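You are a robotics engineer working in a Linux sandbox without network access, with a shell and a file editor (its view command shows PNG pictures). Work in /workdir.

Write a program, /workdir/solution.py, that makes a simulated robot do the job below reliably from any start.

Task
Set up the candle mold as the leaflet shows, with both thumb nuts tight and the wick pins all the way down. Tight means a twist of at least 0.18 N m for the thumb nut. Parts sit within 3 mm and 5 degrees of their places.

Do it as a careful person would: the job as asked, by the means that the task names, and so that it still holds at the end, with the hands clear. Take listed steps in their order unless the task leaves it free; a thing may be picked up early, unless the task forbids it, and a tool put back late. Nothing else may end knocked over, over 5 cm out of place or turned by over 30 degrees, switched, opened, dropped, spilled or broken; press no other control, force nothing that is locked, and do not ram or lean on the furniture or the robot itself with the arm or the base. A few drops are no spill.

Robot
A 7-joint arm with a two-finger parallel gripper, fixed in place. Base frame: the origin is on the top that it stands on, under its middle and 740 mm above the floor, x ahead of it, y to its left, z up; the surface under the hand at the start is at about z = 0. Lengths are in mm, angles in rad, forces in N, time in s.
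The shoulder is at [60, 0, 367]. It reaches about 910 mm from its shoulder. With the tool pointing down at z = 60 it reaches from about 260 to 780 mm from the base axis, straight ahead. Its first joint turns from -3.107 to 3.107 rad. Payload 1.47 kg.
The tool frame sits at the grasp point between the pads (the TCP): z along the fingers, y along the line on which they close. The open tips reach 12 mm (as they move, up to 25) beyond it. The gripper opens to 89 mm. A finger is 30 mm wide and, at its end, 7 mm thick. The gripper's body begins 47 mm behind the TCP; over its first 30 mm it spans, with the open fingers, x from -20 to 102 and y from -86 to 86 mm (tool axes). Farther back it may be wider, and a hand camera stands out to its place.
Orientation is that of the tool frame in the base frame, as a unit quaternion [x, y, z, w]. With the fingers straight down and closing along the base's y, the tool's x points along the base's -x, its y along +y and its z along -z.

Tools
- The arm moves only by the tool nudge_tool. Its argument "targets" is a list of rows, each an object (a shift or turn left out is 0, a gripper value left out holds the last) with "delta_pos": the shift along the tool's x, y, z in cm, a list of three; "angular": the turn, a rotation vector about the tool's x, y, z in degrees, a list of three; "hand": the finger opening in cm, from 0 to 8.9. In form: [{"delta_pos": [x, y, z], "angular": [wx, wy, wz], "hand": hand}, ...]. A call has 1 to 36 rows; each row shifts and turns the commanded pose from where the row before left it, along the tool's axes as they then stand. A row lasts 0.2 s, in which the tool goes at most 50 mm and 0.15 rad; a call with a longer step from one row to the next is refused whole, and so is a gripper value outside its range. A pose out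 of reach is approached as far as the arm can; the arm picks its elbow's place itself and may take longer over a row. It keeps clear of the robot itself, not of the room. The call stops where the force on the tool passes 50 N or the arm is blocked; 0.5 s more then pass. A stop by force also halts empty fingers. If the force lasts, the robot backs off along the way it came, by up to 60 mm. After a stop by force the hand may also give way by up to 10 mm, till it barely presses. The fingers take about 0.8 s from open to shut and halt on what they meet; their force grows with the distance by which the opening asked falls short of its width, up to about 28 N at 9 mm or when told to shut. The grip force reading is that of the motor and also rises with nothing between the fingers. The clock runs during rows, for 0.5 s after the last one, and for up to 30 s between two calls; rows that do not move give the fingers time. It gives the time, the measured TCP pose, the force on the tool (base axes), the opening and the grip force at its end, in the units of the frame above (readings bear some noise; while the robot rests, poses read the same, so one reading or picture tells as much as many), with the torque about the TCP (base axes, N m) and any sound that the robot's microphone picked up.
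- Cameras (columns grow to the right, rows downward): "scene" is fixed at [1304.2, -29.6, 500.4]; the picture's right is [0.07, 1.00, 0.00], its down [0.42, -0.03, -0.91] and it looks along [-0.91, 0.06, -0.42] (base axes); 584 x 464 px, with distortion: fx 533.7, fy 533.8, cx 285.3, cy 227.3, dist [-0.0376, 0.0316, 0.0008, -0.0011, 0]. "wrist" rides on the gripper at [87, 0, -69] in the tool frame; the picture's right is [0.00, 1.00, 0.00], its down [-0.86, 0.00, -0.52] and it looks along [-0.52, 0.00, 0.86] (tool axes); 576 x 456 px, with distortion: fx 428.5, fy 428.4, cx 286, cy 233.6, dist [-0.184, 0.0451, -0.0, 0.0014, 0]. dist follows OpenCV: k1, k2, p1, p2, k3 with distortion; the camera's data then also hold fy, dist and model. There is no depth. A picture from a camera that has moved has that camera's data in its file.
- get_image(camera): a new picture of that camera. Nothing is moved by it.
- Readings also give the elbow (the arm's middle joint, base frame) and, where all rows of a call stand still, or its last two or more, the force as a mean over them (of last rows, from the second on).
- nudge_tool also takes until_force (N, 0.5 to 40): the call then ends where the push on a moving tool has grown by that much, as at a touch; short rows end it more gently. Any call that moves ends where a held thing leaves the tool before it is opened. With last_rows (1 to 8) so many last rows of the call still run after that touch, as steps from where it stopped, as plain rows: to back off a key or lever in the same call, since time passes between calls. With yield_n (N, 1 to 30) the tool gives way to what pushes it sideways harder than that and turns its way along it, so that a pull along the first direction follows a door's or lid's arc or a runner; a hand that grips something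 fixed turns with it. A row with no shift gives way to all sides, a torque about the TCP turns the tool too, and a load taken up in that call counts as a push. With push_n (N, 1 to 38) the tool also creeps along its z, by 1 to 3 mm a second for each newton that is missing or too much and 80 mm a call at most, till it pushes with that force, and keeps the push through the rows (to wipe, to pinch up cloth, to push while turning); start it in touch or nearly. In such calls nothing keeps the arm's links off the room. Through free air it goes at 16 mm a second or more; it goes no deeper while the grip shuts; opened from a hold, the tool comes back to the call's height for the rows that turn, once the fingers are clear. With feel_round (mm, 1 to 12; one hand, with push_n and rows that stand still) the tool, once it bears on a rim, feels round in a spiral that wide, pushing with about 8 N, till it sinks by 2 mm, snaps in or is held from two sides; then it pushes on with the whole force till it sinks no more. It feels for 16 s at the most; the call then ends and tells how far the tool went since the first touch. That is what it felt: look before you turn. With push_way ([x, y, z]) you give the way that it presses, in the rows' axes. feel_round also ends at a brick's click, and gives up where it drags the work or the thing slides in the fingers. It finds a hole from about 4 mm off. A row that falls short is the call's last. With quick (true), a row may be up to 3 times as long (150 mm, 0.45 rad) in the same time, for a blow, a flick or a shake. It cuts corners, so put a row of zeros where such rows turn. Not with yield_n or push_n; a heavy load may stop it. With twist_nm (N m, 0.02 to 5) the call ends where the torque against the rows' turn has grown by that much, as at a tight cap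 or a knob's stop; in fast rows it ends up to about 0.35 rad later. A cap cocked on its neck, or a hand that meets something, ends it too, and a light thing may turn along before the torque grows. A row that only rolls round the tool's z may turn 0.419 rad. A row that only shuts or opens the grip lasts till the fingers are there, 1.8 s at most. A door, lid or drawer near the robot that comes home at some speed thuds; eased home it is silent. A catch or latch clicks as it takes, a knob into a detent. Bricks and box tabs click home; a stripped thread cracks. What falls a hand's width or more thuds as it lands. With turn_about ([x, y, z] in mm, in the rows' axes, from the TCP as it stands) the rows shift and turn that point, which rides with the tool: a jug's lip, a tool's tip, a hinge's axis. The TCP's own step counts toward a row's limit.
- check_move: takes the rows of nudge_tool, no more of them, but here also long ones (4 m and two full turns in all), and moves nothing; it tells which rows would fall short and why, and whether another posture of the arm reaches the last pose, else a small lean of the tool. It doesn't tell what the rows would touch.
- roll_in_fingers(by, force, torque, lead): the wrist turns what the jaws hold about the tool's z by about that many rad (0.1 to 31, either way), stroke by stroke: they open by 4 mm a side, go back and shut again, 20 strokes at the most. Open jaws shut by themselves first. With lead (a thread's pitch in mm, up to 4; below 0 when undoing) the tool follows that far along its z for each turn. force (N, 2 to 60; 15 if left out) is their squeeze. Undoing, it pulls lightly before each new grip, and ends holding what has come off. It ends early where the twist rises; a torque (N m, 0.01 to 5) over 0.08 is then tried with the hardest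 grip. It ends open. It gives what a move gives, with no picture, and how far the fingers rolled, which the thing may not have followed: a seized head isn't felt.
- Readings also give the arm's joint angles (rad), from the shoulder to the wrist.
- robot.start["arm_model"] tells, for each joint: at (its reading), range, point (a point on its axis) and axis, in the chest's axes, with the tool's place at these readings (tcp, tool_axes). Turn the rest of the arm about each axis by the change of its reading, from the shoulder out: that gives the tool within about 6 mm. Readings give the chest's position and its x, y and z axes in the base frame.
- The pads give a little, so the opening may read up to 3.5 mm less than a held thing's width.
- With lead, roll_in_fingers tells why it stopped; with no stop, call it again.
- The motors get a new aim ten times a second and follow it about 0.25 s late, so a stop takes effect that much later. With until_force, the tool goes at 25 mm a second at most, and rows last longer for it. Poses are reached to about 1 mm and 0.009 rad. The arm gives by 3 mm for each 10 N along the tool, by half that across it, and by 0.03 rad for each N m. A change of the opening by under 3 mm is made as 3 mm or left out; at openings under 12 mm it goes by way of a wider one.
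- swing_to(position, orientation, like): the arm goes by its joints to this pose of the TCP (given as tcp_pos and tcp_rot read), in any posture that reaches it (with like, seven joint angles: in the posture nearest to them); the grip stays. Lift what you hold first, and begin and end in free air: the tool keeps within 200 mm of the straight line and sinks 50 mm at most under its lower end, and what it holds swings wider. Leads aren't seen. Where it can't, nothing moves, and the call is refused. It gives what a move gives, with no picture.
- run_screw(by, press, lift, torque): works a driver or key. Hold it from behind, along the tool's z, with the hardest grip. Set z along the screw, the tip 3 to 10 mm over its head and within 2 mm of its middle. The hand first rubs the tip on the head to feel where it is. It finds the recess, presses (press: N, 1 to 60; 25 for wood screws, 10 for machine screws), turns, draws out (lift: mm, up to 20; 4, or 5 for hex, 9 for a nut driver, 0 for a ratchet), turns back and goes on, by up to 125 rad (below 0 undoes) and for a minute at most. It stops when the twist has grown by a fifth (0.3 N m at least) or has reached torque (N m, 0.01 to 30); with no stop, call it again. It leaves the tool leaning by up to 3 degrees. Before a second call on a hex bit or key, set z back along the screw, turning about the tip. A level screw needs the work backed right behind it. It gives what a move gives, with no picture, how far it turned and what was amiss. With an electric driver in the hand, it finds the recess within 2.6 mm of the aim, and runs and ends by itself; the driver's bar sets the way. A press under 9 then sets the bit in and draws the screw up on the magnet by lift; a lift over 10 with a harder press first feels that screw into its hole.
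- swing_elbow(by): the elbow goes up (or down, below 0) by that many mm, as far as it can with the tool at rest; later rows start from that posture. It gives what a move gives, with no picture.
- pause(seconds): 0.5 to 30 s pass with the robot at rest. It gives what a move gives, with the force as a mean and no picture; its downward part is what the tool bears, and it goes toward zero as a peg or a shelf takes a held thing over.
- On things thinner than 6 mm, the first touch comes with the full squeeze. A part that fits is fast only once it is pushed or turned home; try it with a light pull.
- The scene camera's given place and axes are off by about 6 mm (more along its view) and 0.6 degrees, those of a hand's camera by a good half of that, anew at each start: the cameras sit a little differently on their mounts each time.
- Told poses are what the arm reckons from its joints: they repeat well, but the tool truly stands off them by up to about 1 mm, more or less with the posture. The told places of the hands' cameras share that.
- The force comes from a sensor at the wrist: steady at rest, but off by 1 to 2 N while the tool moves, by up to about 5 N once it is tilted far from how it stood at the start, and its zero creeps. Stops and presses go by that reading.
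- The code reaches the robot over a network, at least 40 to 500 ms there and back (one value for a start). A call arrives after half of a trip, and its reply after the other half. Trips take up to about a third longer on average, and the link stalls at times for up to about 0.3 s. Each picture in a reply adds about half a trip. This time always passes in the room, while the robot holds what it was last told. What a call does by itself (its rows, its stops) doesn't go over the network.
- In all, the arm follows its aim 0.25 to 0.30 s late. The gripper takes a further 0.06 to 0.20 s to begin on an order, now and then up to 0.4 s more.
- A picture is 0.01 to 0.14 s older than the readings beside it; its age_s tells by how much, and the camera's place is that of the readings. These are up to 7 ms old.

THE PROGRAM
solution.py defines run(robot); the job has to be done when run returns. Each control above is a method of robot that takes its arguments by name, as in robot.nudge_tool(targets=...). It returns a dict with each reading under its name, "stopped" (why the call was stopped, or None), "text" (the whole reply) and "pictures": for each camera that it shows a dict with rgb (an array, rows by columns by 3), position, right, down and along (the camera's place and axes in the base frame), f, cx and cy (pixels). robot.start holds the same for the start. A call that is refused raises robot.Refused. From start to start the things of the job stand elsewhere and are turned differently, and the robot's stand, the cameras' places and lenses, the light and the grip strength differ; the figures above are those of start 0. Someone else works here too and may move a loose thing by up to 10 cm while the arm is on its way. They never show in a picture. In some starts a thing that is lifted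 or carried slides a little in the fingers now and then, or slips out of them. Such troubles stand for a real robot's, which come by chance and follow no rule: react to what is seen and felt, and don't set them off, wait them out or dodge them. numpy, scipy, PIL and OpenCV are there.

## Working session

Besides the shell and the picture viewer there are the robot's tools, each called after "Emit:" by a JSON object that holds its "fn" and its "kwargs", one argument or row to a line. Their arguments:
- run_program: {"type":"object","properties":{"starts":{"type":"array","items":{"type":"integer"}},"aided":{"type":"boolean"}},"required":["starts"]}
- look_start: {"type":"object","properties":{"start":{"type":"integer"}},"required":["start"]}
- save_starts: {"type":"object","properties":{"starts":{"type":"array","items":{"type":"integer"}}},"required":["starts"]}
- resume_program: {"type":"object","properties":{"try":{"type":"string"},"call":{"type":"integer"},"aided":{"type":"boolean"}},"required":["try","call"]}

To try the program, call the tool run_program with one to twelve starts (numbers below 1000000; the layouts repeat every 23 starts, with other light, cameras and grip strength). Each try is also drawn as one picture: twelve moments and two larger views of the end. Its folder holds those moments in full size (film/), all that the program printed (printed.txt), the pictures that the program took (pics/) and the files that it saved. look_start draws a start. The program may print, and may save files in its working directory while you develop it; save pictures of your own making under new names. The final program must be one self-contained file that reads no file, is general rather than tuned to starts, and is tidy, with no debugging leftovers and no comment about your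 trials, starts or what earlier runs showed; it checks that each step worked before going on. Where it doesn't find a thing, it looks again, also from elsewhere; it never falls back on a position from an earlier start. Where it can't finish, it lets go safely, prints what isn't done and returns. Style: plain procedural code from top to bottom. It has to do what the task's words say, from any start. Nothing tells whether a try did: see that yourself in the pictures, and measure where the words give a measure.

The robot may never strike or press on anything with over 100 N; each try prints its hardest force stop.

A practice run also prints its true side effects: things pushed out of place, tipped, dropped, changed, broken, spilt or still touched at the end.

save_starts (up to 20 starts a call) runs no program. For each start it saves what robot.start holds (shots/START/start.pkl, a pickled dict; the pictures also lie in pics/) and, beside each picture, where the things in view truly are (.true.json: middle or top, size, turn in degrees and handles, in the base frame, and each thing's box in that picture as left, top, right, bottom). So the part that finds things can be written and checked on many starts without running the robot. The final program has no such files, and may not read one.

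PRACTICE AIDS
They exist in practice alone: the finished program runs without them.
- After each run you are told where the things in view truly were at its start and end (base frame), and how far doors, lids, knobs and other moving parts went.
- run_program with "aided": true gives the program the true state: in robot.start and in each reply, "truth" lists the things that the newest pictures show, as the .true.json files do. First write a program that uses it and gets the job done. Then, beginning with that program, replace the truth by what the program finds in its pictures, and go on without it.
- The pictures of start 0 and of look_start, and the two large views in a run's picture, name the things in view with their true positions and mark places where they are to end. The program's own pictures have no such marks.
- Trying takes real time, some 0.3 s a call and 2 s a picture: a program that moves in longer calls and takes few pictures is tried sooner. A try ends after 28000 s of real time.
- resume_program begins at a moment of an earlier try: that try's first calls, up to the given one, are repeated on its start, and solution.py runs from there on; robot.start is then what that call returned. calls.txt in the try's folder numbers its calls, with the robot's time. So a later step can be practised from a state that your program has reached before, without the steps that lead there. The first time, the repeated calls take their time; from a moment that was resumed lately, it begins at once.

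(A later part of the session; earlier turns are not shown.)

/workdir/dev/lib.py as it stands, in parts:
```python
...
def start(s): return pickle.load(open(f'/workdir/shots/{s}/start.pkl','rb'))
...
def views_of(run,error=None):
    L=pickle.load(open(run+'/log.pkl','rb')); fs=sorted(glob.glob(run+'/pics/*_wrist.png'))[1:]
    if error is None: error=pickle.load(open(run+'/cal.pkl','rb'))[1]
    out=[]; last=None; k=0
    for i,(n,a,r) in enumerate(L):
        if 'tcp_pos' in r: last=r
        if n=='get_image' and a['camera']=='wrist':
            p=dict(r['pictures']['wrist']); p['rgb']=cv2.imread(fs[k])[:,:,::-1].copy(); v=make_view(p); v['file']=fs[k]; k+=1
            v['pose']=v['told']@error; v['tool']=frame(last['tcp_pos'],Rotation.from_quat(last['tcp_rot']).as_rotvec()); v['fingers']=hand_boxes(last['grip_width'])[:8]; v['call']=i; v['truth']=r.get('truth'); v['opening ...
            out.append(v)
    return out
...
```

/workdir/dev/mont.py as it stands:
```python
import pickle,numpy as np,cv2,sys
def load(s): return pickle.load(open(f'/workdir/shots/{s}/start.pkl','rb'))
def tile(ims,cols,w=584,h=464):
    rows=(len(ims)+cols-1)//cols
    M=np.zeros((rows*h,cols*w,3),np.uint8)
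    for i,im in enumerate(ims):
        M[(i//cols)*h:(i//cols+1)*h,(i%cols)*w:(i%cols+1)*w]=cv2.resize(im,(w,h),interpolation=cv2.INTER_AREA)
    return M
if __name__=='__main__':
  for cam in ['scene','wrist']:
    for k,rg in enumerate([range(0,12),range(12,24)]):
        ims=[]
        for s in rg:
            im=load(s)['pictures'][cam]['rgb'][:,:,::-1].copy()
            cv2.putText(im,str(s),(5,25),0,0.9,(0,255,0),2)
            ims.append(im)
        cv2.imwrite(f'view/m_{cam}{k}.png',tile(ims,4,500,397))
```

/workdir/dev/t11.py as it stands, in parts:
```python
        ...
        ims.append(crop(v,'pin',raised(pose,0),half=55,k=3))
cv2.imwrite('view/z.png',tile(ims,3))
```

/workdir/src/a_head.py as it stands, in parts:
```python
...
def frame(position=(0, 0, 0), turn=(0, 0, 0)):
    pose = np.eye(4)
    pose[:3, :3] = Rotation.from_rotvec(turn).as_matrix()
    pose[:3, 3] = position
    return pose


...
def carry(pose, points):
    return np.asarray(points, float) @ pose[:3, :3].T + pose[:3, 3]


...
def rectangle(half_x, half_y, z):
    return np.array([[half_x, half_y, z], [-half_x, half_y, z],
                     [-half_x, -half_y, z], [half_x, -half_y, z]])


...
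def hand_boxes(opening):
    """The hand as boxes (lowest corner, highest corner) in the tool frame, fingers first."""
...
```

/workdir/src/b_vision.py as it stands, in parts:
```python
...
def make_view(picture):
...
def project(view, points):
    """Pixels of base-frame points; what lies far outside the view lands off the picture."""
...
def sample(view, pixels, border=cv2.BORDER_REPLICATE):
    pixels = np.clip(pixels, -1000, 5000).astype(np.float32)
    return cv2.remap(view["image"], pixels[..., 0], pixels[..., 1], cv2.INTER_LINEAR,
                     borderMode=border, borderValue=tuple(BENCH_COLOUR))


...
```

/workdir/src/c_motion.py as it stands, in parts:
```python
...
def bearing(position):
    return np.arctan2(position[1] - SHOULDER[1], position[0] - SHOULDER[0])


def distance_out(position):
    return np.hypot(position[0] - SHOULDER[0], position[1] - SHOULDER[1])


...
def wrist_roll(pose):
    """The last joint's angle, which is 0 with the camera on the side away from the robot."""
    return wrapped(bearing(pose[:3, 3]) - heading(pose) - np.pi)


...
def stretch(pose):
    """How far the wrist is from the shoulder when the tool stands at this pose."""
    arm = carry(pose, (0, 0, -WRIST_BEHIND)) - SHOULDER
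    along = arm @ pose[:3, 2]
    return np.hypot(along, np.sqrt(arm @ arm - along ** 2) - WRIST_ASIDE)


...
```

Emit:
{"fn": "run_program", "kwargs": {
  "starts": [0,1,3,5,8,13,14,16],
  "aided": true
}}

```text
start 0: the program ran to its end; ended at 334 s after 183 calls; force stops 0; side effects: none; picture: runs/019_start0/film.png
truly, at the start (base frame, mm): round mold tube middle [322.0, -67.0, 33.0], turned -163.0 degrees; square mold tube middle [425.0, 230.0, 33.0], turned 89.0 degrees; hexagonal mold tube middle [233.0, 160.0, 33.0], turned 136.0 degrees; wick bridge middle [531.0, -125.0, 7.0], turned 142.0 degrees; wick pin middle [697.0, 134.0, 59.0], turned 0.0 degrees; wick pin middle [749.0, 133.0, 59.0], turned 0.0 degrees; wick pin middle [802.0, 134.0, 59.0], turned 0.0 degrees; thumb nut middle [764.0, -38.0, 8.0], turned 48.0 degrees; thumb nut middle [623.0, 46.0, 8.0], turned -53.0 degrees
truly, at the end (base frame, mm): round mold tube middle [377.0, -157.0, 25.0], turned 21.0 degrees; square mold tube middle [570.0, 212.0, 24.0], turned 162.0 degrees; hexagonal mold tube middle [402.0, 206.0, 25.0], turned 132.0 degrees; wick bridge middle [531.0, -125.0, 7.0], turned 142.0 degrees; wick pin middle [689.0, -76.0, 8.0], turned -86.0 degrees; wick pin middle [749.0, 133.0, 59.0], turned 0.0 degrees; wick pin middle [802.0, 134.0, 59.0], turned 0.0 degrees; thumb nut middle [764.0, -38.0, 8.0], turned 48.0 degrees; thumb nut middle [632.0, -36.0, 8.0], turned 156.0 degrees
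cpu 23 calls 183 pictures 42

start 1: the program ran to its end; ended at 382 s after 184 calls; force stops 0; side effects: none; picture: runs/019_start1/film.png
truly, at the start (base frame, mm): round mold tube middle [745.0, 211.0, 33.0], turned -76.0 degrees; square mold tube middle [608.0, 38.0, 33.0], turned -64.0 degrees; hexagonal mold tube middle [568.0, 384.0, 33.0], turned 41.0 degrees; wick bridge middle [402.0, 268.0, 7.0], turned 78.0 degrees; wick pin middle [380.0, -93.0, 59.0], turned -135.0 degrees; wick pin middle [343.0, -129.0, 59.0], turned -135.0 degrees; wick pin middle [305.0, -167.0, 59.0], turned -135.0 degrees; thumb nut middle [166.0, -166.0, 8.0], turned -159.0 degrees; thumb nut middle [333.0, 58.0, 8.0], turned 101.0 degrees
truly, at the end (base frame, mm): round mold tube middle [678.0, 87.0, 25.0], turned -112.0 degrees; square mold tube middle [524.0, 287.0, 24.0], turned -110.0 degrees; hexagonal mold tube middle [528.0, 427.0, 33.0], turned 45.0 degrees; wick bridge middle [402.0, 268.0, 7.0], turned 78.0 degrees; wick pin middle [514.0, -104.0, 6.0], turned -118.0 degrees; wick pin middle [343.0, -129.0, 59.0], turned -135.0 degrees; wick pin middle [305.0, -167.0, 59.0], turned -135.0 degrees; thumb nut middle [166.0, -166.0, 8.0], turned -159.0 degrees; thumb nut middle [299.0, 232.0, 8.0], turned 113.0 degrees; leaflet middle [743.0, -95.0, 133.0], turned -139.0 degrees
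Trouble: it found no way there; nothing moved
Trouble: it found no way there; nothing moved
cpu 23 calls 184 pictures 43

start 3: the program ran to its end; ended at 309 s after 189 calls; force stops 0; side effects: none; picture: runs/019_start3/film.png
truly, at the start (base frame, mm): round mold tube middle [248.0, 729.0, 33.0], turned 80.0 degrees; square mold tube middle [411.0, 500.0, 33.0], turned -88.0 degrees; hexagonal mold tube middle [151.0, 646.0, 33.0], turned 135.0 degrees; wick bridge middle [114.0, 442.0, 7.0], turned 114.0 degrees; wick pin middle [334.0, 203.0, 59.0], turned -90.0 degrees; wick pin middle [333.0, 151.0, 59.0], turned -90.0 degrees; wick pin middle [334.0, 98.0, 59.0], turned -90.0 degrees; thumb nut middle [215.0, 267.0, 8.0], turned 37.0 degrees; thumb nut middle [382.0, 410.0, 8.0], turned -59.0 degrees; kitchen scale tare button middle [471.0, -109.0, 19.0], slid to -0.0 (shut 0.0, open 2.0); kitchen scale middle [565.0, -70.0, 9.0], turned -100.0 degrees
truly, at the end (base frame, mm): round mold tube middle [173.0, 524.0, 33.0], turned 80.0 degrees; square mold tube middle [422.0, 273.0, 24.0], turned -17.0 degrees; hexagonal mold tube middle [408.0, 501.0, 25.0], turned 177.0 degrees; wick bridge middle [114.0, 442.0, 7.0], turned 114.0 degrees; wick pin middle [84.0, 244.0, 8.0], turned 18.0 degrees; wick pin middle [333.0, 151.0, 59.0], turned -90.0 degrees; wick pin middle [334.0, 98.0, 59.0], turned -90.0 degrees; thumb nut middle [215.0, 267.0, 8.0], turned 37.0 degrees; thumb nut middle [219.0, 675.0, 13.0], turned 35.0 degrees
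truly, parts that move: kitchen scale tare button slides from 0 (shut) to 2 (open) mm: -0 at the start, -0 to -0 on the way, -0 at the end
Trouble: it found no way there; nothing moved
Trouble: a move was stopped: stopped in row 2: the arm was blocked; the commanded pose is now the measured one
cpu 24 calls 189 pictures 44

start 5: the program ran to its end; ended at 357 s after 172 calls; force stops 0; side effects: none; picture: runs/019_start5/film.png
truly, at the start (base frame, mm): round mold tube middle [330.0, 685.0, 33.0], turned -117.0 degrees; square mold tube middle [417.0, 526.0, 33.0], turned -39.0 degrees; hexagonal mold tube middle [334.0, 588.0, 33.0], turned -166.0 degrees; wick bridge middle [121.0, 389.0, 7.0], turned -100.0 degrees; wick pin middle [334.0, 103.0, 59.0], turned -90.0 degrees; wick pin middle [333.0, 51.0, 59.0], turned -90.0 degrees; wick pin middle [334.0, -2.0, 59.0], turned -90.0 degrees; thumb nut middle [400.0, 60.0, 8.0], turned -108.0 degrees; thumb nut middle [377.0, 204.0, 8.0], turned 48.0 degrees; leaflet middle [575.0, 258.0, 133.0], turned -97.0 degrees
truly, at the end (base frame, mm): round mold tube middle [223.0, 600.0, 33.0], turned -117.0 degrees; square mold tube middle [423.0, 418.0, 24.0], turned -39.0 degrees; hexagonal mold tube middle [322.0, 575.0, 33.0], turned -150.0 degrees; wick bridge middle [121.0, 389.0, 7.0], turned -100.0 degrees; wick pin middle [326.0, 314.0, 22.0], turned -71.0 degrees; wick pin middle [333.0, 51.0, 59.0], turned -90.0 degrees; wick pin middle [334.0, -2.0, 59.0], turned -90.0 degrees; thumb nut middle [400.0, 60.0, 8.0], turned -108.0 degrees; thumb nut middle [448.0, 546.0, 8.0], turned 65.0 degrees; leaflet middle [575.0, 258.0, 133.0], turned -97.0 degrees
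Trouble: it found no way there; nothing moved
Trouble: it found no way there; nothing moved
cpu 23 calls 172 pictures 40

start 8: the program ran to its end; ended at 294 s after 170 calls; force stops 0; side effects: none; picture: runs/019_start8/film.png
truly, at the start (base frame, mm): round mold tube middle [248.0, 764.0, 33.0], turned 138.0 degrees; square mold tube middle [106.0, 708.0, 33.0], turned -81.0 degrees; hexagonal mold tube middle [347.0, 568.0, 33.0], turned -167.0 degrees; wick bridge middle [65.0, 435.0, 7.0], turned -61.0 degrees; wick pin middle [284.0, 253.0, 59.0], turned -90.0 degrees; wick pin middle [284.0, 201.0, 59.0], turned -90.0 degrees; wick pin middle [284.0, 148.0, 59.0], turned -90.0 degrees; thumb nut middle [328.0, 432.0, 8.0], turned 113.0 degrees; thumb nut middle [341.0, 155.0, 8.0], turned 54.0 degrees; leaflet middle [573.0, 546.0, 133.0], turned -90.0 degrees
truly, at the end (base frame, mm): round mold tube middle [143.0, 600.0, 25.0], turned -171.0 degrees; square mold tube middle [123.0, 500.0, 24.0], turned 74.0 degrees; hexagonal mold tube middle [373.0, 325.0, 33.0], turned 150.0 degrees; wick bridge middle [65.0, 435.0, 7.0], turned -61.0 degrees; wick pin middle [284.0, 253.0, 59.0], turned -90.0 degrees; wick pin middle [284.0, 201.0, 59.0], turned -90.0 degrees; wick pin middle [-11.0, 366.0, 8.0], turned 13.0 degrees; thumb nut middle [364.0, 553.0, 8.0], turned 172.0 degrees
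truly, parts that move: kitchen scale tare button slides from 0 (shut) to 2 (open) mm: -0 at the start, -0 to -0 on the way, -0 at the end
Trouble: it found no way there; nothing moved
Trouble: it found no way there; nothing moved
cpu 23 calls 170 pictures 36

start 13: the program ran to its end; ended at 326 s after 194 calls; force stops 0; side effects: none; picture: runs/019_start13/film.png
truly, at the start (base frame, mm): round mold tube middle [171.0, 247.0, 33.0], turned 179.0 degrees; square mold tube middle [456.0, 395.0, 33.0], turned 61.0 degrees; hexagonal mold tube middle [301.0, 442.0, 33.0], turned -61.0 degrees; wick bridge middle [340.0, 104.0, 7.0], turned 126.0 degrees; wick pin middle [647.0, 334.0, 59.0], turned 0.0 degrees; wick pin middle [699.0, 333.0, 59.0], turned 0.0 degrees; wick pin middle [752.0, 334.0, 59.0], turned 0.0 degrees; thumb nut middle [673.0, 440.0, 8.0], turned -41.0 degrees; thumb nut middle [545.0, 458.0, 8.0], turned 4.0 degrees; milk pan middle [-100.0, 565.0, 49.0], turned 160.0 degrees; leaflet middle [347.0, 606.0, 133.0], turned 0.0 degrees
truly, at the end (base frame, mm): round mold tube middle [195.0, 370.0, 25.0], turned 171.0 degrees; square mold tube middle [627.0, 201.0, 24.0], turned -119.0 degrees; hexagonal mold tube middle [467.0, 417.0, 25.0], turned 18.0 degrees; wick bridge middle [340.0, 104.0, 7.0], turned 126.0 degrees; wick pin middle [461.0, 67.0, 8.0], turned -40.0 degrees; wick pin middle [699.0, 333.0, 59.0], turned 0.0 degrees; wick pin middle [752.0, 334.0, 59.0], turned 0.0 degrees; thumb nut middle [673.0, 440.0, 8.0], turned -41.0 degrees; thumb nut middle [325.0, 424.0, 8.0], turned 23.0 degrees
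Trouble: it found no way there; nothing moved
cpu 24 calls 194 pictures 45

start 14: the program ran to its end; ended at 364 s after 204 calls; force stops 0; side effects: none; picture: runs/019_start14/film.png
truly, at the start (base frame, mm): round mold tube middle [309.0, 141.0, 33.0], turned 4.0 degrees; square mold tube middle [376.0, -101.0, 33.0], turned -51.0 degrees; hexagonal mold tube middle [548.0, 15.0, 33.0], turned 118.0 degrees; wick bridge middle [473.0, -314.0, 7.0], turned 127.0 degrees; wick pin middle [658.0, -186.0, 59.0], turned -45.0 degrees; wick pin middle [695.0, -223.0, 59.0], turned -45.0 degrees; wick pin middle [733.0, -260.0, 59.0], turned -45.0 degrees; thumb nut middle [613.0, -55.0, 8.0], turned -121.0 degrees; thumb nut middle [721.0, -67.0, 8.0], turned -91.0 degrees
truly, at the end (base frame, mm): round mold tube middle [370.0, 157.0, 33.0], turned -26.0 degrees; square mold tube middle [265.0, -242.0, 33.0], turned -53.0 degrees; hexagonal mold tube middle [508.0, 51.0, 33.0], turned 127.0 degrees; wick bridge middle [473.0, -314.0, 7.0], turned 127.0 degrees; wick pin middle [669.0, -260.0, 6.0], turned 68.0 degrees; wick pin middle [695.0, -223.0, 59.0], turned -45.0 degrees; wick pin middle [733.0, -260.0, 59.0], turned -45.0 degrees; thumb nut middle [400.0, -339.0, 8.0], turned -116.0 degrees; thumb nut middle [721.0, -67.0, 8.0], turned -91.0 degrees; kitchen scale tare button middle [976.0, -310.0, 19.0], slid to -0.0 (shut 0.0, open 2.0); kitchen scale middle [1015.0, -216.0, 9.0], turned -55.0 degrees; leaflet middle [594.0, 183.0, 133.0], turned -46.0 degrees
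truly, parts that move: kitchen scale tare button slides from 0 (shut) to 2 (open) mm: -0 at the start, -0 to -0 on the way, -0 at the end
Trouble: it found no way there; nothing moved
Trouble: it found no way there; nothing moved
Trouble: the fingers did not close on the hexagonal tube
cpu 45 calls 204 pictures 51

start 16: the program ran to its end; ended at 283 s after 168 calls; force stops 0; side effects: none; picture: runs/019_start16/film.png
truly, at the start (base frame, mm): round mold tube middle [138.0, 629.0, 33.0], turned 132.0 degrees; square mold tube middle [47.0, 671.0, 33.0], turned 78.0 degrees; hexagonal mold tube middle [292.0, 675.0, 33.0], turned 130.0 degrees; wick bridge middle [157.0, 314.0, 7.0], turned -179.0 degrees; wick pin middle [284.0, 253.0, 59.0], turned -90.0 degrees; wick pin middle [283.0, 201.0, 59.0], turned -90.0 degrees; wick pin middle [284.0, 148.0, 59.0], turned -90.0 degrees; thumb nut middle [329.0, 395.0, 8.0], turned -49.0 degrees; thumb nut middle [388.0, 262.0, 8.0], turned 111.0 degrees
truly, at the end (base frame, mm): round mold tube middle [73.0, 550.0, 33.0], turned 132.0 degrees; square mold tube middle [127.0, 649.0, 33.0], turned 76.0 degrees; hexagonal mold tube middle [56.0, 437.0, 25.0], turned -140.0 degrees; wick bridge middle [157.0, 314.0, 7.0], turned -179.0 degrees; wick pin middle [284.0, 253.0, 59.0], turned -90.0 degrees; wick pin middle [283.0, 201.0, 59.0], turned -90.0 degrees; wick pin middle [269.0, 458.0, 25.0], turned -83.0 degrees; thumb nut middle [349.0, 376.0, 8.0], turned -69.0 degrees; thumb nut middle [388.0, 262.0, 8.0], turned 111.0 degrees; leaflet middle [513.0, 524.0, 133.0], turned -77.0 degrees
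Trouble: it found no way there; nothing moved
Trouble: the fingers did not close on the square tube
Trouble: it found no way there; nothing moved
cpu 23 calls 168 pictures 39
```

```bash
cd /workdir && cat > dev/t14.py <<'E'
from lib import *
for run in sorted(glob.glob('runs/01[789]*')):
    L=pickle.load(open(run+'/log.pkl','rb')); last=None
    for i,(n,a,r) in enumerate(L):
        if n.startswith('refused') and 'position' in a:
            g=frame(a['position'],Rotation.from_quat(a['orientation']).as_rotvec()); t=frame(last['tcp_pos'],Rotation.from_quat(last['tcp_rot']).as_rotvec())
            d=lambda p:f"out {distance_out(p[:3,3]):.0f} z {p[2,3]:.0f} b {bearing(p[:3,3]):.2f} tilt {np.arcsin(p[2,0]):.2f} roll {wrist_roll(p):.2f} st {stretch(p):.0f}"
            print(run[5:],i,d(t),np.array(last['joint angles']),'->',d(g))
        if 'tcp_pos' in r: last=r
E
python3 dev/t14.py; python3 - <<'E'
import pickle
s=pickle.load(open('/workdir/shots/0/start.pkl','rb'))
import pprint; pprint.pprint(s['arm_model'],width=200,compact=True)
E
```

```text
018_start9 98 out 157 z 195 b 0.45 tilt 0.54 roll -2.40 st 211 [ 0.11 -0.47  0.03  2.89  0.25  1.22 -2.85] -> out 466 z 196 b 0.20 tilt 0.54 roll 0.20 st 277
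019_start1 86 out 635 z 190 b 0.65 tilt -0.00 roll -0.06 st 564 [ 0.63  0.7   0.02  1.44 -0.02  1.   -0.05] -> out 332 z 195 b 0.85 tilt 0.85 roll 0.76 st 161
019_start1 127 out 277 z 162 b 0.21 tilt -0.00 roll -0.44 st 205 [-0.48 -0.43  0.82  2.89  0.54  0.62 -0.83] -> out 357 z 163 b 0.84 tilt 1.15 roll -0.17 st 157
019_start13 128 out 666 z 162 b 0.75 tilt -0.00 roll 0.28 st 592 [ 0.78  0.86 -0.04  1.25  0.03  1.03  0.26] -> out 486 z 163 b 1.05 tilt 1.15 roll 0.96 st 341
019_start14 95 out 285 z 190 b 0.51 tilt -0.15 roll -0.01 st 258 [ 0.48 -0.28  0.03  2.74  0.01  0.83 -0.01] -> out 334 z 196 b -0.85 tilt 0.70 roll 0.47 st 138
019_start14 116 out 332 z 193 b -0.31 tilt -0.00 roll 0.57 st 266 [-0.42 -0.23  0.11  2.71  0.05  0.65  0.54] -> out 334 z 195 b -0.85 tilt 0.85 roll 0.51 st 130
019_start16 53 out 632 z 191 b 1.45 tilt -0.00 roll -0.13 st 561 [ 1.4   0.69  0.06  1.46 -0.04  1.   -0.1 ] -> out 500 z 196 b 1.49 tilt 0.85 roll 0.38 st 282
019_start16 121 out 477 z 164 b 0.97 tilt 0.00 roll -0.01 st 403 [ 0.84  0.28  0.13  2.21 -0.06  0.65  0.03] -> out 478 z 164 b 1.44 tilt 1.15 roll 0.52 st 269
019_start3 53 out 750 z 194 b 1.32 tilt 0.30 roll 0.01 st 607 [ 1.29  0.93  0.04  1.13 -0.04  0.79  0.03] -> out 537 z 196 b 1.36 tilt 1.15 roll 0.33 st 306
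019_start5 53 out 735 z 189 b 1.19 tilt 0.15 roll -0.12 st 627 [ 1.17  1.02  0.04  0.93 -0.02  1.05 -0.12] -> out 597 z 195 b 1.29 tilt 1.00 roll 0.44 st 372
019_start5 91 out 648 z 192 b 1.13 tilt -0.00 roll -0.17 st 578 [ 1.1   0.75  0.06  1.35 -0.05  1.04 -0.15] -> out 574 z 196 b 1.59 tilt 0.85 roll 0.76 st 389
019_start8 30 out 462 z 380 b 1.44 tilt 0.00 roll 0.00 st 465 [ 1.18 -0.06  0.26  1.95  0.01  1.24 -0.01] -> out 640 z 400 b 1.92 tilt 0.00 roll 0.00 st 630
019_start8 76 out 635 z 190 b 1.10 tilt -0.00 roll -0.17 st 563 [ 1.07  0.7   0.05  1.44 -0.04  1.   -0.14] -> out 451 z 196 b 0.81 tilt 0.85 roll -0.75 st 269
{'at': [-1.68477, -0.91089, 1.13534, 2.15217, 0.80041, 1.5125, 2.31745],
 'axis': [[0.0, 0.0, 1.0], [0.9935, -0.1137, 0.0], [0.0898, 0.7849, 0.6131], [0.4823, 0.5043, -0.7163], [0.679, -0.7319, -0.0582], [0.7331, 0.6801, 0.0002], [0.0002, 0.0, -1.0]],
 'point': [[60.0, 0.0, 0.0], [60.0, 0.0, 0.0], [86.3, 230.0, 179.7], [132.1, 211.1, 197.2], [407.5, -4.1, 231.1], [407.5, -4.1, 231.1], [459.2, -59.8, 134.2]],
 'range': [[-3.05433, 3.05433], [-2.02458, 2.05949], [-3.05433, 3.05433], [-0.05236, 3.15905], [-3.05433, 3.05433], [-1.65806, 3.10669], [-3.05433, 3.05433]],
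 'slides': [False, False, False, False, False, False, False],
 'tcp': [459.2, -59.8, -15.6],
 'tool_axes': [[-1.0, -0.0012, -0.0002], [-0.0012, 1.0, 0.0], [0.0002, 0.0, -1.0]]}
```

```bash
cd /workdir && cat > dev/t15.py <<'E'
from lib import *
run=sys.argv[1]
L=pickle.load(open(run+'/log.pkl','rb')); fs=sorted(glob.glob(run+'/pics/*_scene.png'))[1:]
k=0; ims=[]
for i,(n,a,r) in enumerate(L):
    if 'tcp_pos' in r: last=r
    if n=='get_image' and a['camera']=='scene':
        p=dict(r['pictures']['scene']); p['rgb']=cv2.imread(fs[k])[:,:,::-1].copy(); v=make_view(p); k+=1
        tool=frame(last['tcp_pos'],Rotation.from_quat(last['tcp_rot']).as_rotvec()); w=last['grip_width']
        s=0.4; Y,Z=np.meshgrid(np.arange(-110,110,s),np.arange(-130,40,s))
        v['image']=p['rgb'].astype(np.float32)
        im=np.clip(sample(v,project(v,carry(tool,np.stack([0*Y,Y,Z],-1))))*1.6,0,255).astype(np.uint8)[...,::-1].copy()
        for b in hand_boxes(w)[:10]:
            cv2.rectangle(im,(int((b[0,1]+110)/s),int((b[0,2]+130)/s)),(int((b[1,1]+110)/s),int((b[1,2]+130)/s)),(0,255,0),1)
        cv2.putText(im,str(w),(5,20),0,0.7,(0,0,255),2)
        print(w,np.linalg.norm(v['pose'][:3,3]-tool[:3,3]), carry(np.linalg.inv(tool),v['pose'][:3,3]))
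        ims.append(im)
cv2.imwrite('view/z.png',tile(ims,3,550,425))
E
python3 dev/t15.py runs/019_start0
```

```text
88.8 612.9786293175318 [ 604.56   -0.71 -101.24]
64.0 613.0772626676022 [ 604.66   -0.71 -101.24]
36.8 613.0772626676022 [ 604.66   -0.71 -101.24]
16.0 613.0935817638284 [ 604.66   -0.72 -101.34]
0.0 613.0959060375466 [ 604.66   -0.62 -101.34]
```

View /workdir/view/z.png

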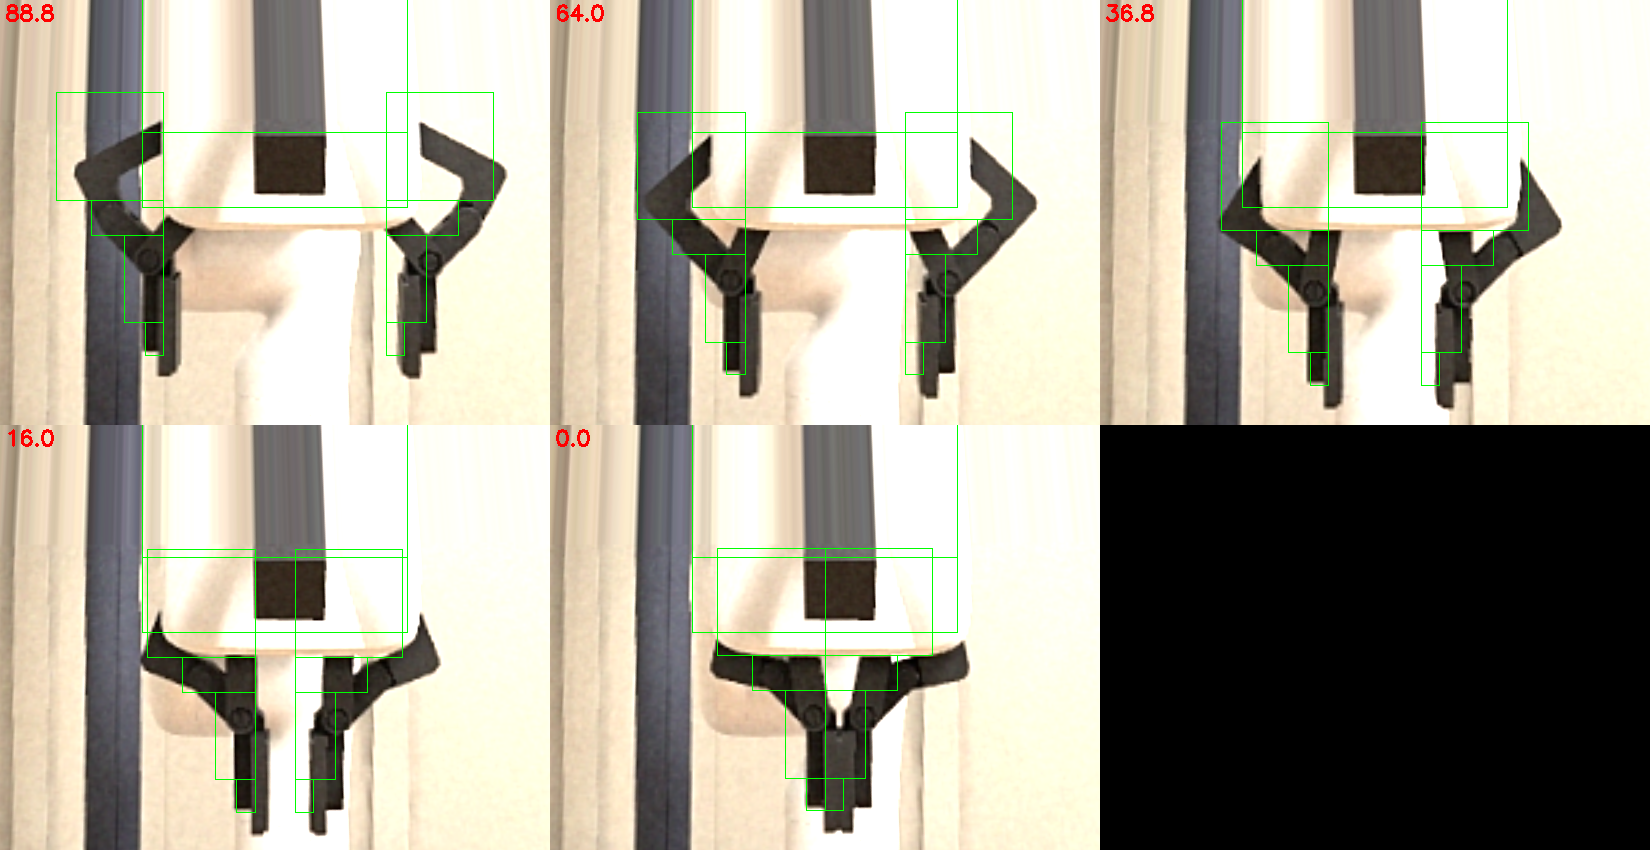

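```bash
cd /workdir && grep -h lying runs/019*/trace.txt | cut -c1-170 | head -8; cat > dev/t16.py <<'E'
from lib import *
ims=[]
for run in sorted(glob.glob('runs/019*'))+['runs/018_start18','runs/017_start2']:
    V=views_of(run); c0=sorted(int(f.split('_')[-1][:-4]) for f in glob.glob(run+'/job_*.pkl'))[-1]
    done={}
    for v in V:
        if v['call']<c0: continue
        for t in v['truth'] or []:
            if 20<t.get('tilt',0)<160 and sys.argv[1] in t['name']:
                c=np.array(t['centre'],float); p=project(v,c)
                d=np.linalg.norm(c-v['pose'][:3,3])
                if (abs(p-(288,228))<(240,180)).all() and done.get(t['name'],0)<2 and (d>380 if done.get(t['name'],0)==0 else d<330 or '019' not in run):
                    done[t['name']]=done.get(t['name'],0)+1
                    h=int(75*428/d)
                    im=cv2.resize(cv2.getRectSubPix(np.clip(v['image'],0,255).astype(np.uint8)[...,::-1],(2*h,2*h),(float(p[0]),float(p[1]))),(230,230))
                    cv2.putText(im,f"{run[9:]} {v['call']} {t['tilt']}",(3,14),0,0.45,(0,255,0),1)
                    ims.append(im)
cv2.imwrite('view/z.png',tile(ims,8,230,230))
E
python3 dev/t16.py tube
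```

```text
[146] lying {'name': 'round mold tube', 'centre': [377.0, -157.0, 25.0], 'size': [50.0, 50.0, 66.0], 'yaw': 21.0, 'tilt': 90, 'foot_top_z': [-5.0, 55.0]}
[155] lying {'name': 'square mold tube', 'centre': [570.0, 212.0, 24.0], 'size': [47.0, 47.0, 66.0], 'yaw': 162.0, 'tilt': 90, 'foot_top_z': [0.0, 47.0]}
[164] lying {'name': 'hexagonal mold tube', 'centre': [402.0, 206.0, 25.0], 'size': [57.0, 49.0, 66.0], 'yaw': 132.0, 'tilt': 90, 'foot_top_z': [0.0, 49.0]}
[173] lying {'name': 'wick pin', 'centre': [689.0, -76.0, 8.0], 'size': [16.0, 16.0, 105.0], 'yaw': -86.0, 'tilt': 90, 'foot_top_z': [-3.0, 19.0]}
[156] lying {'name': 'round mold tube', 'centre': [678.0, 87.0, 25.0], 'size': [50.0, 50.0, 66.0], 'yaw': -112.0, 'tilt': 90, 'foot_top_z': [-6.0, 56.0]}
[165] lying {'name': 'square mold tube', 'centre': [524.0, 287.0, 24.0], 'size': [47.0, 47.0, 66.0], 'yaw': -110.0, 'tilt': 90, 'foot_top_z': [0.0, 47.0]}
[174] lying {'name': 'wick pin', 'centre': [514.0, -104.0, 6.0], 'size': [16.0, 16.0, 105.0], 'yaw': -118.0, 'tilt': 86, 'foot_top_z': [-9.0, 21.0]}
[157] lying {'name': 'round mold tube', 'centre': [195.0, 370.0, 25.0], 'size': [50.0, 50.0, 66.0], 'yaw': 171.0, 'tilt': 90, 'foot_top_z': [-3.0, 53.0]}
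```

View /workdir/view/z.png

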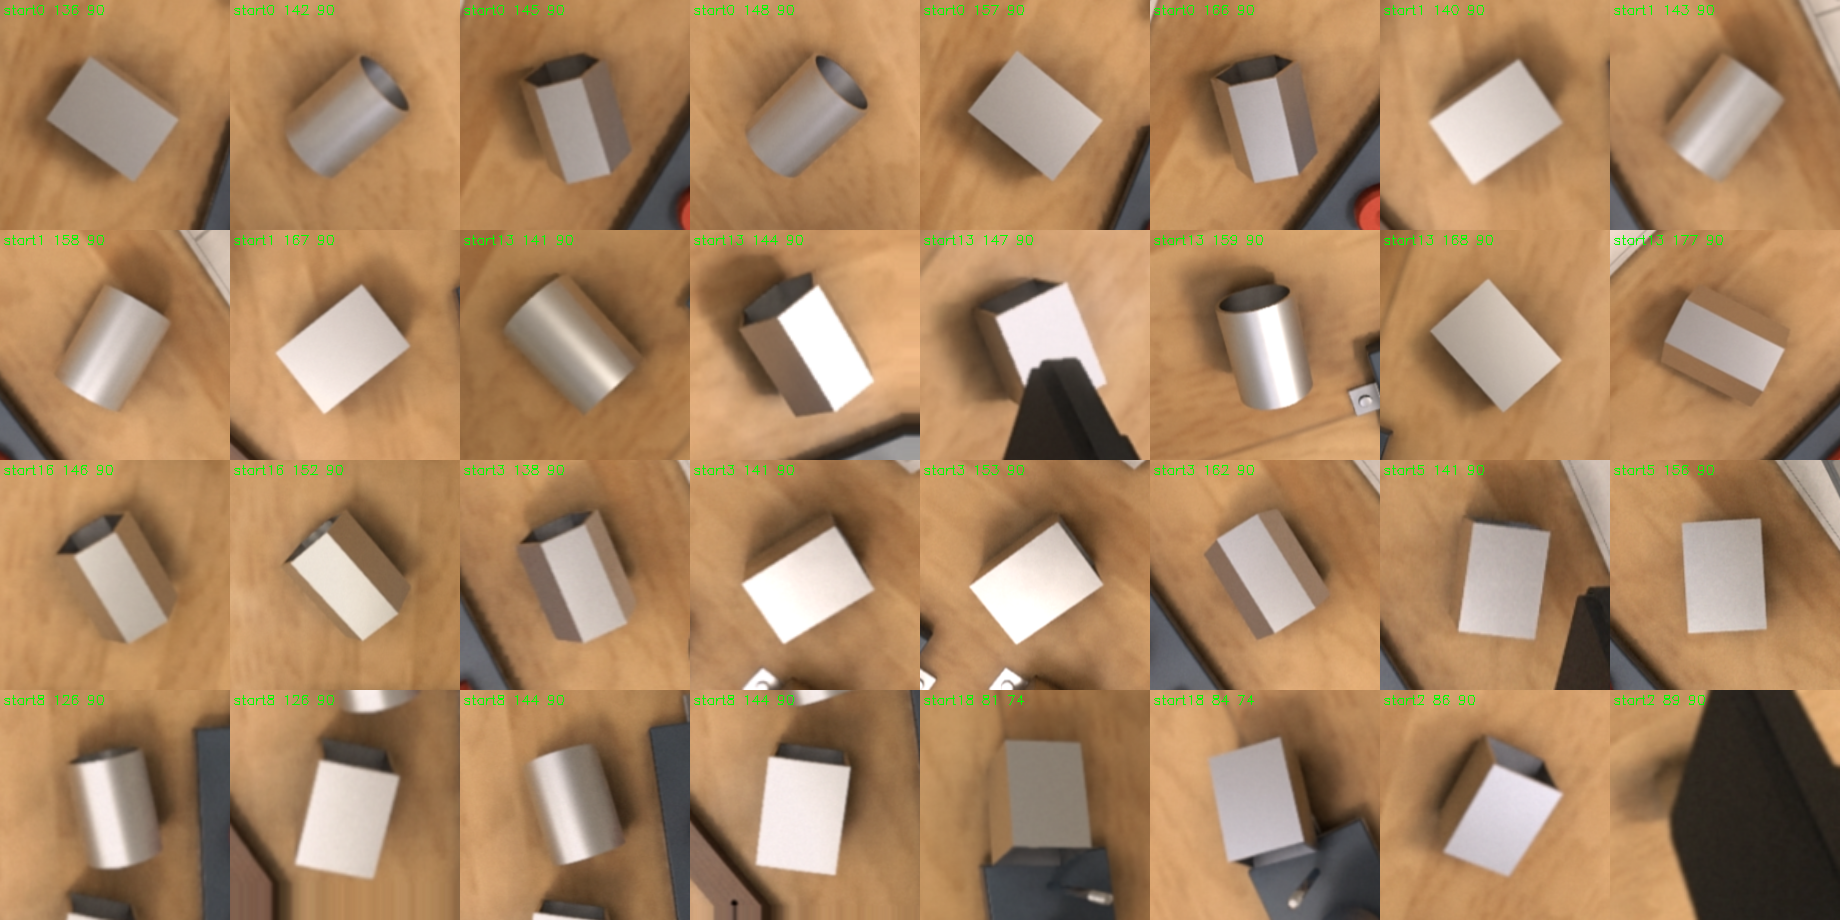

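```bash
cd /workdir && python3 dev/t16.py pin && cp view/z.png view/z1.png && python3 dev/t16.py nut && python3 -c "
import cv2,numpy as np
cv2.imwrite('view/z.png',np.vstack([cv2.imread('view/z1.png'),cv2.imread('view/z.png')]))"; grep -h lying runs/019*/trace.txt | grep -e pin -e nut | cut -c1-170
```

```text
[173] lying {'name': 'wick pin', 'centre': [689.0, -76.0, 8.0], 'size': [16.0, 16.0, 105.0], 'yaw': -86.0, 'tilt': 90, 'foot_top_z': [-3.0, 19.0]}
[174] lying {'name': 'wick pin', 'centre': [514.0, -104.0, 6.0], 'size': [16.0, 16.0, 105.0], 'yaw': -118.0, 'tilt': 86, 'foot_top_z': [-9.0, 21.0]}
[184] lying {'name': 'wick pin', 'centre': [461.0, 67.0, 8.0], 'size': [16.0, 16.0, 105.0], 'yaw': -40.0, 'tilt': 90, 'foot_top_z': [-3.0, 19.0]}
[194] lying {'name': 'wick pin', 'centre': [669.0, -260.0, 6.0], 'size': [16.0, 16.0, 105.0], 'yaw': 68.0, 'tilt': 86, 'foot_top_z': [-8.0, 19.0]}
[159] lying {'name': 'wick pin', 'centre': [269.0, 458.0, 25.0], 'size': [16.0, 16.0, 105.0], 'yaw': -83.0, 'tilt': 111, 'foot_top_z': [-3.0, 53.0]}
[169] lying {'name': 'wick pin', 'centre': [84.0, 244.0, 8.0], 'size': [16.0, 16.0, 105.0], 'yaw': 18.0, 'tilt': 90, 'foot_top_z': [-3.0, 19.0]}
[179] lying {'name': 'thumb nut', 'centre': [219.0, 675.0, 13.0], 'size': [27.0, 27.0, 15.0], 'yaw': 35.0, 'tilt': 90, 'foot_top_z': [-5.0, 30.0]}
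[163] lying {'name': 'wick pin', 'centre': [326.0, 314.0, 22.0], 'size': [16.0, 16.0, 105.0], 'yaw': -71.0, 'tilt': 107, 'foot_top_z': [-3.0, 46.0]}
[160] lying {'name': 'wick pin', 'centre': [-11.0, 366.0, 8.0], 'size': [16.0, 16.0, 105.0], 'yaw': 13.0, 'tilt': 90, 'foot_top_z': [-3.0, 19.0]}
```

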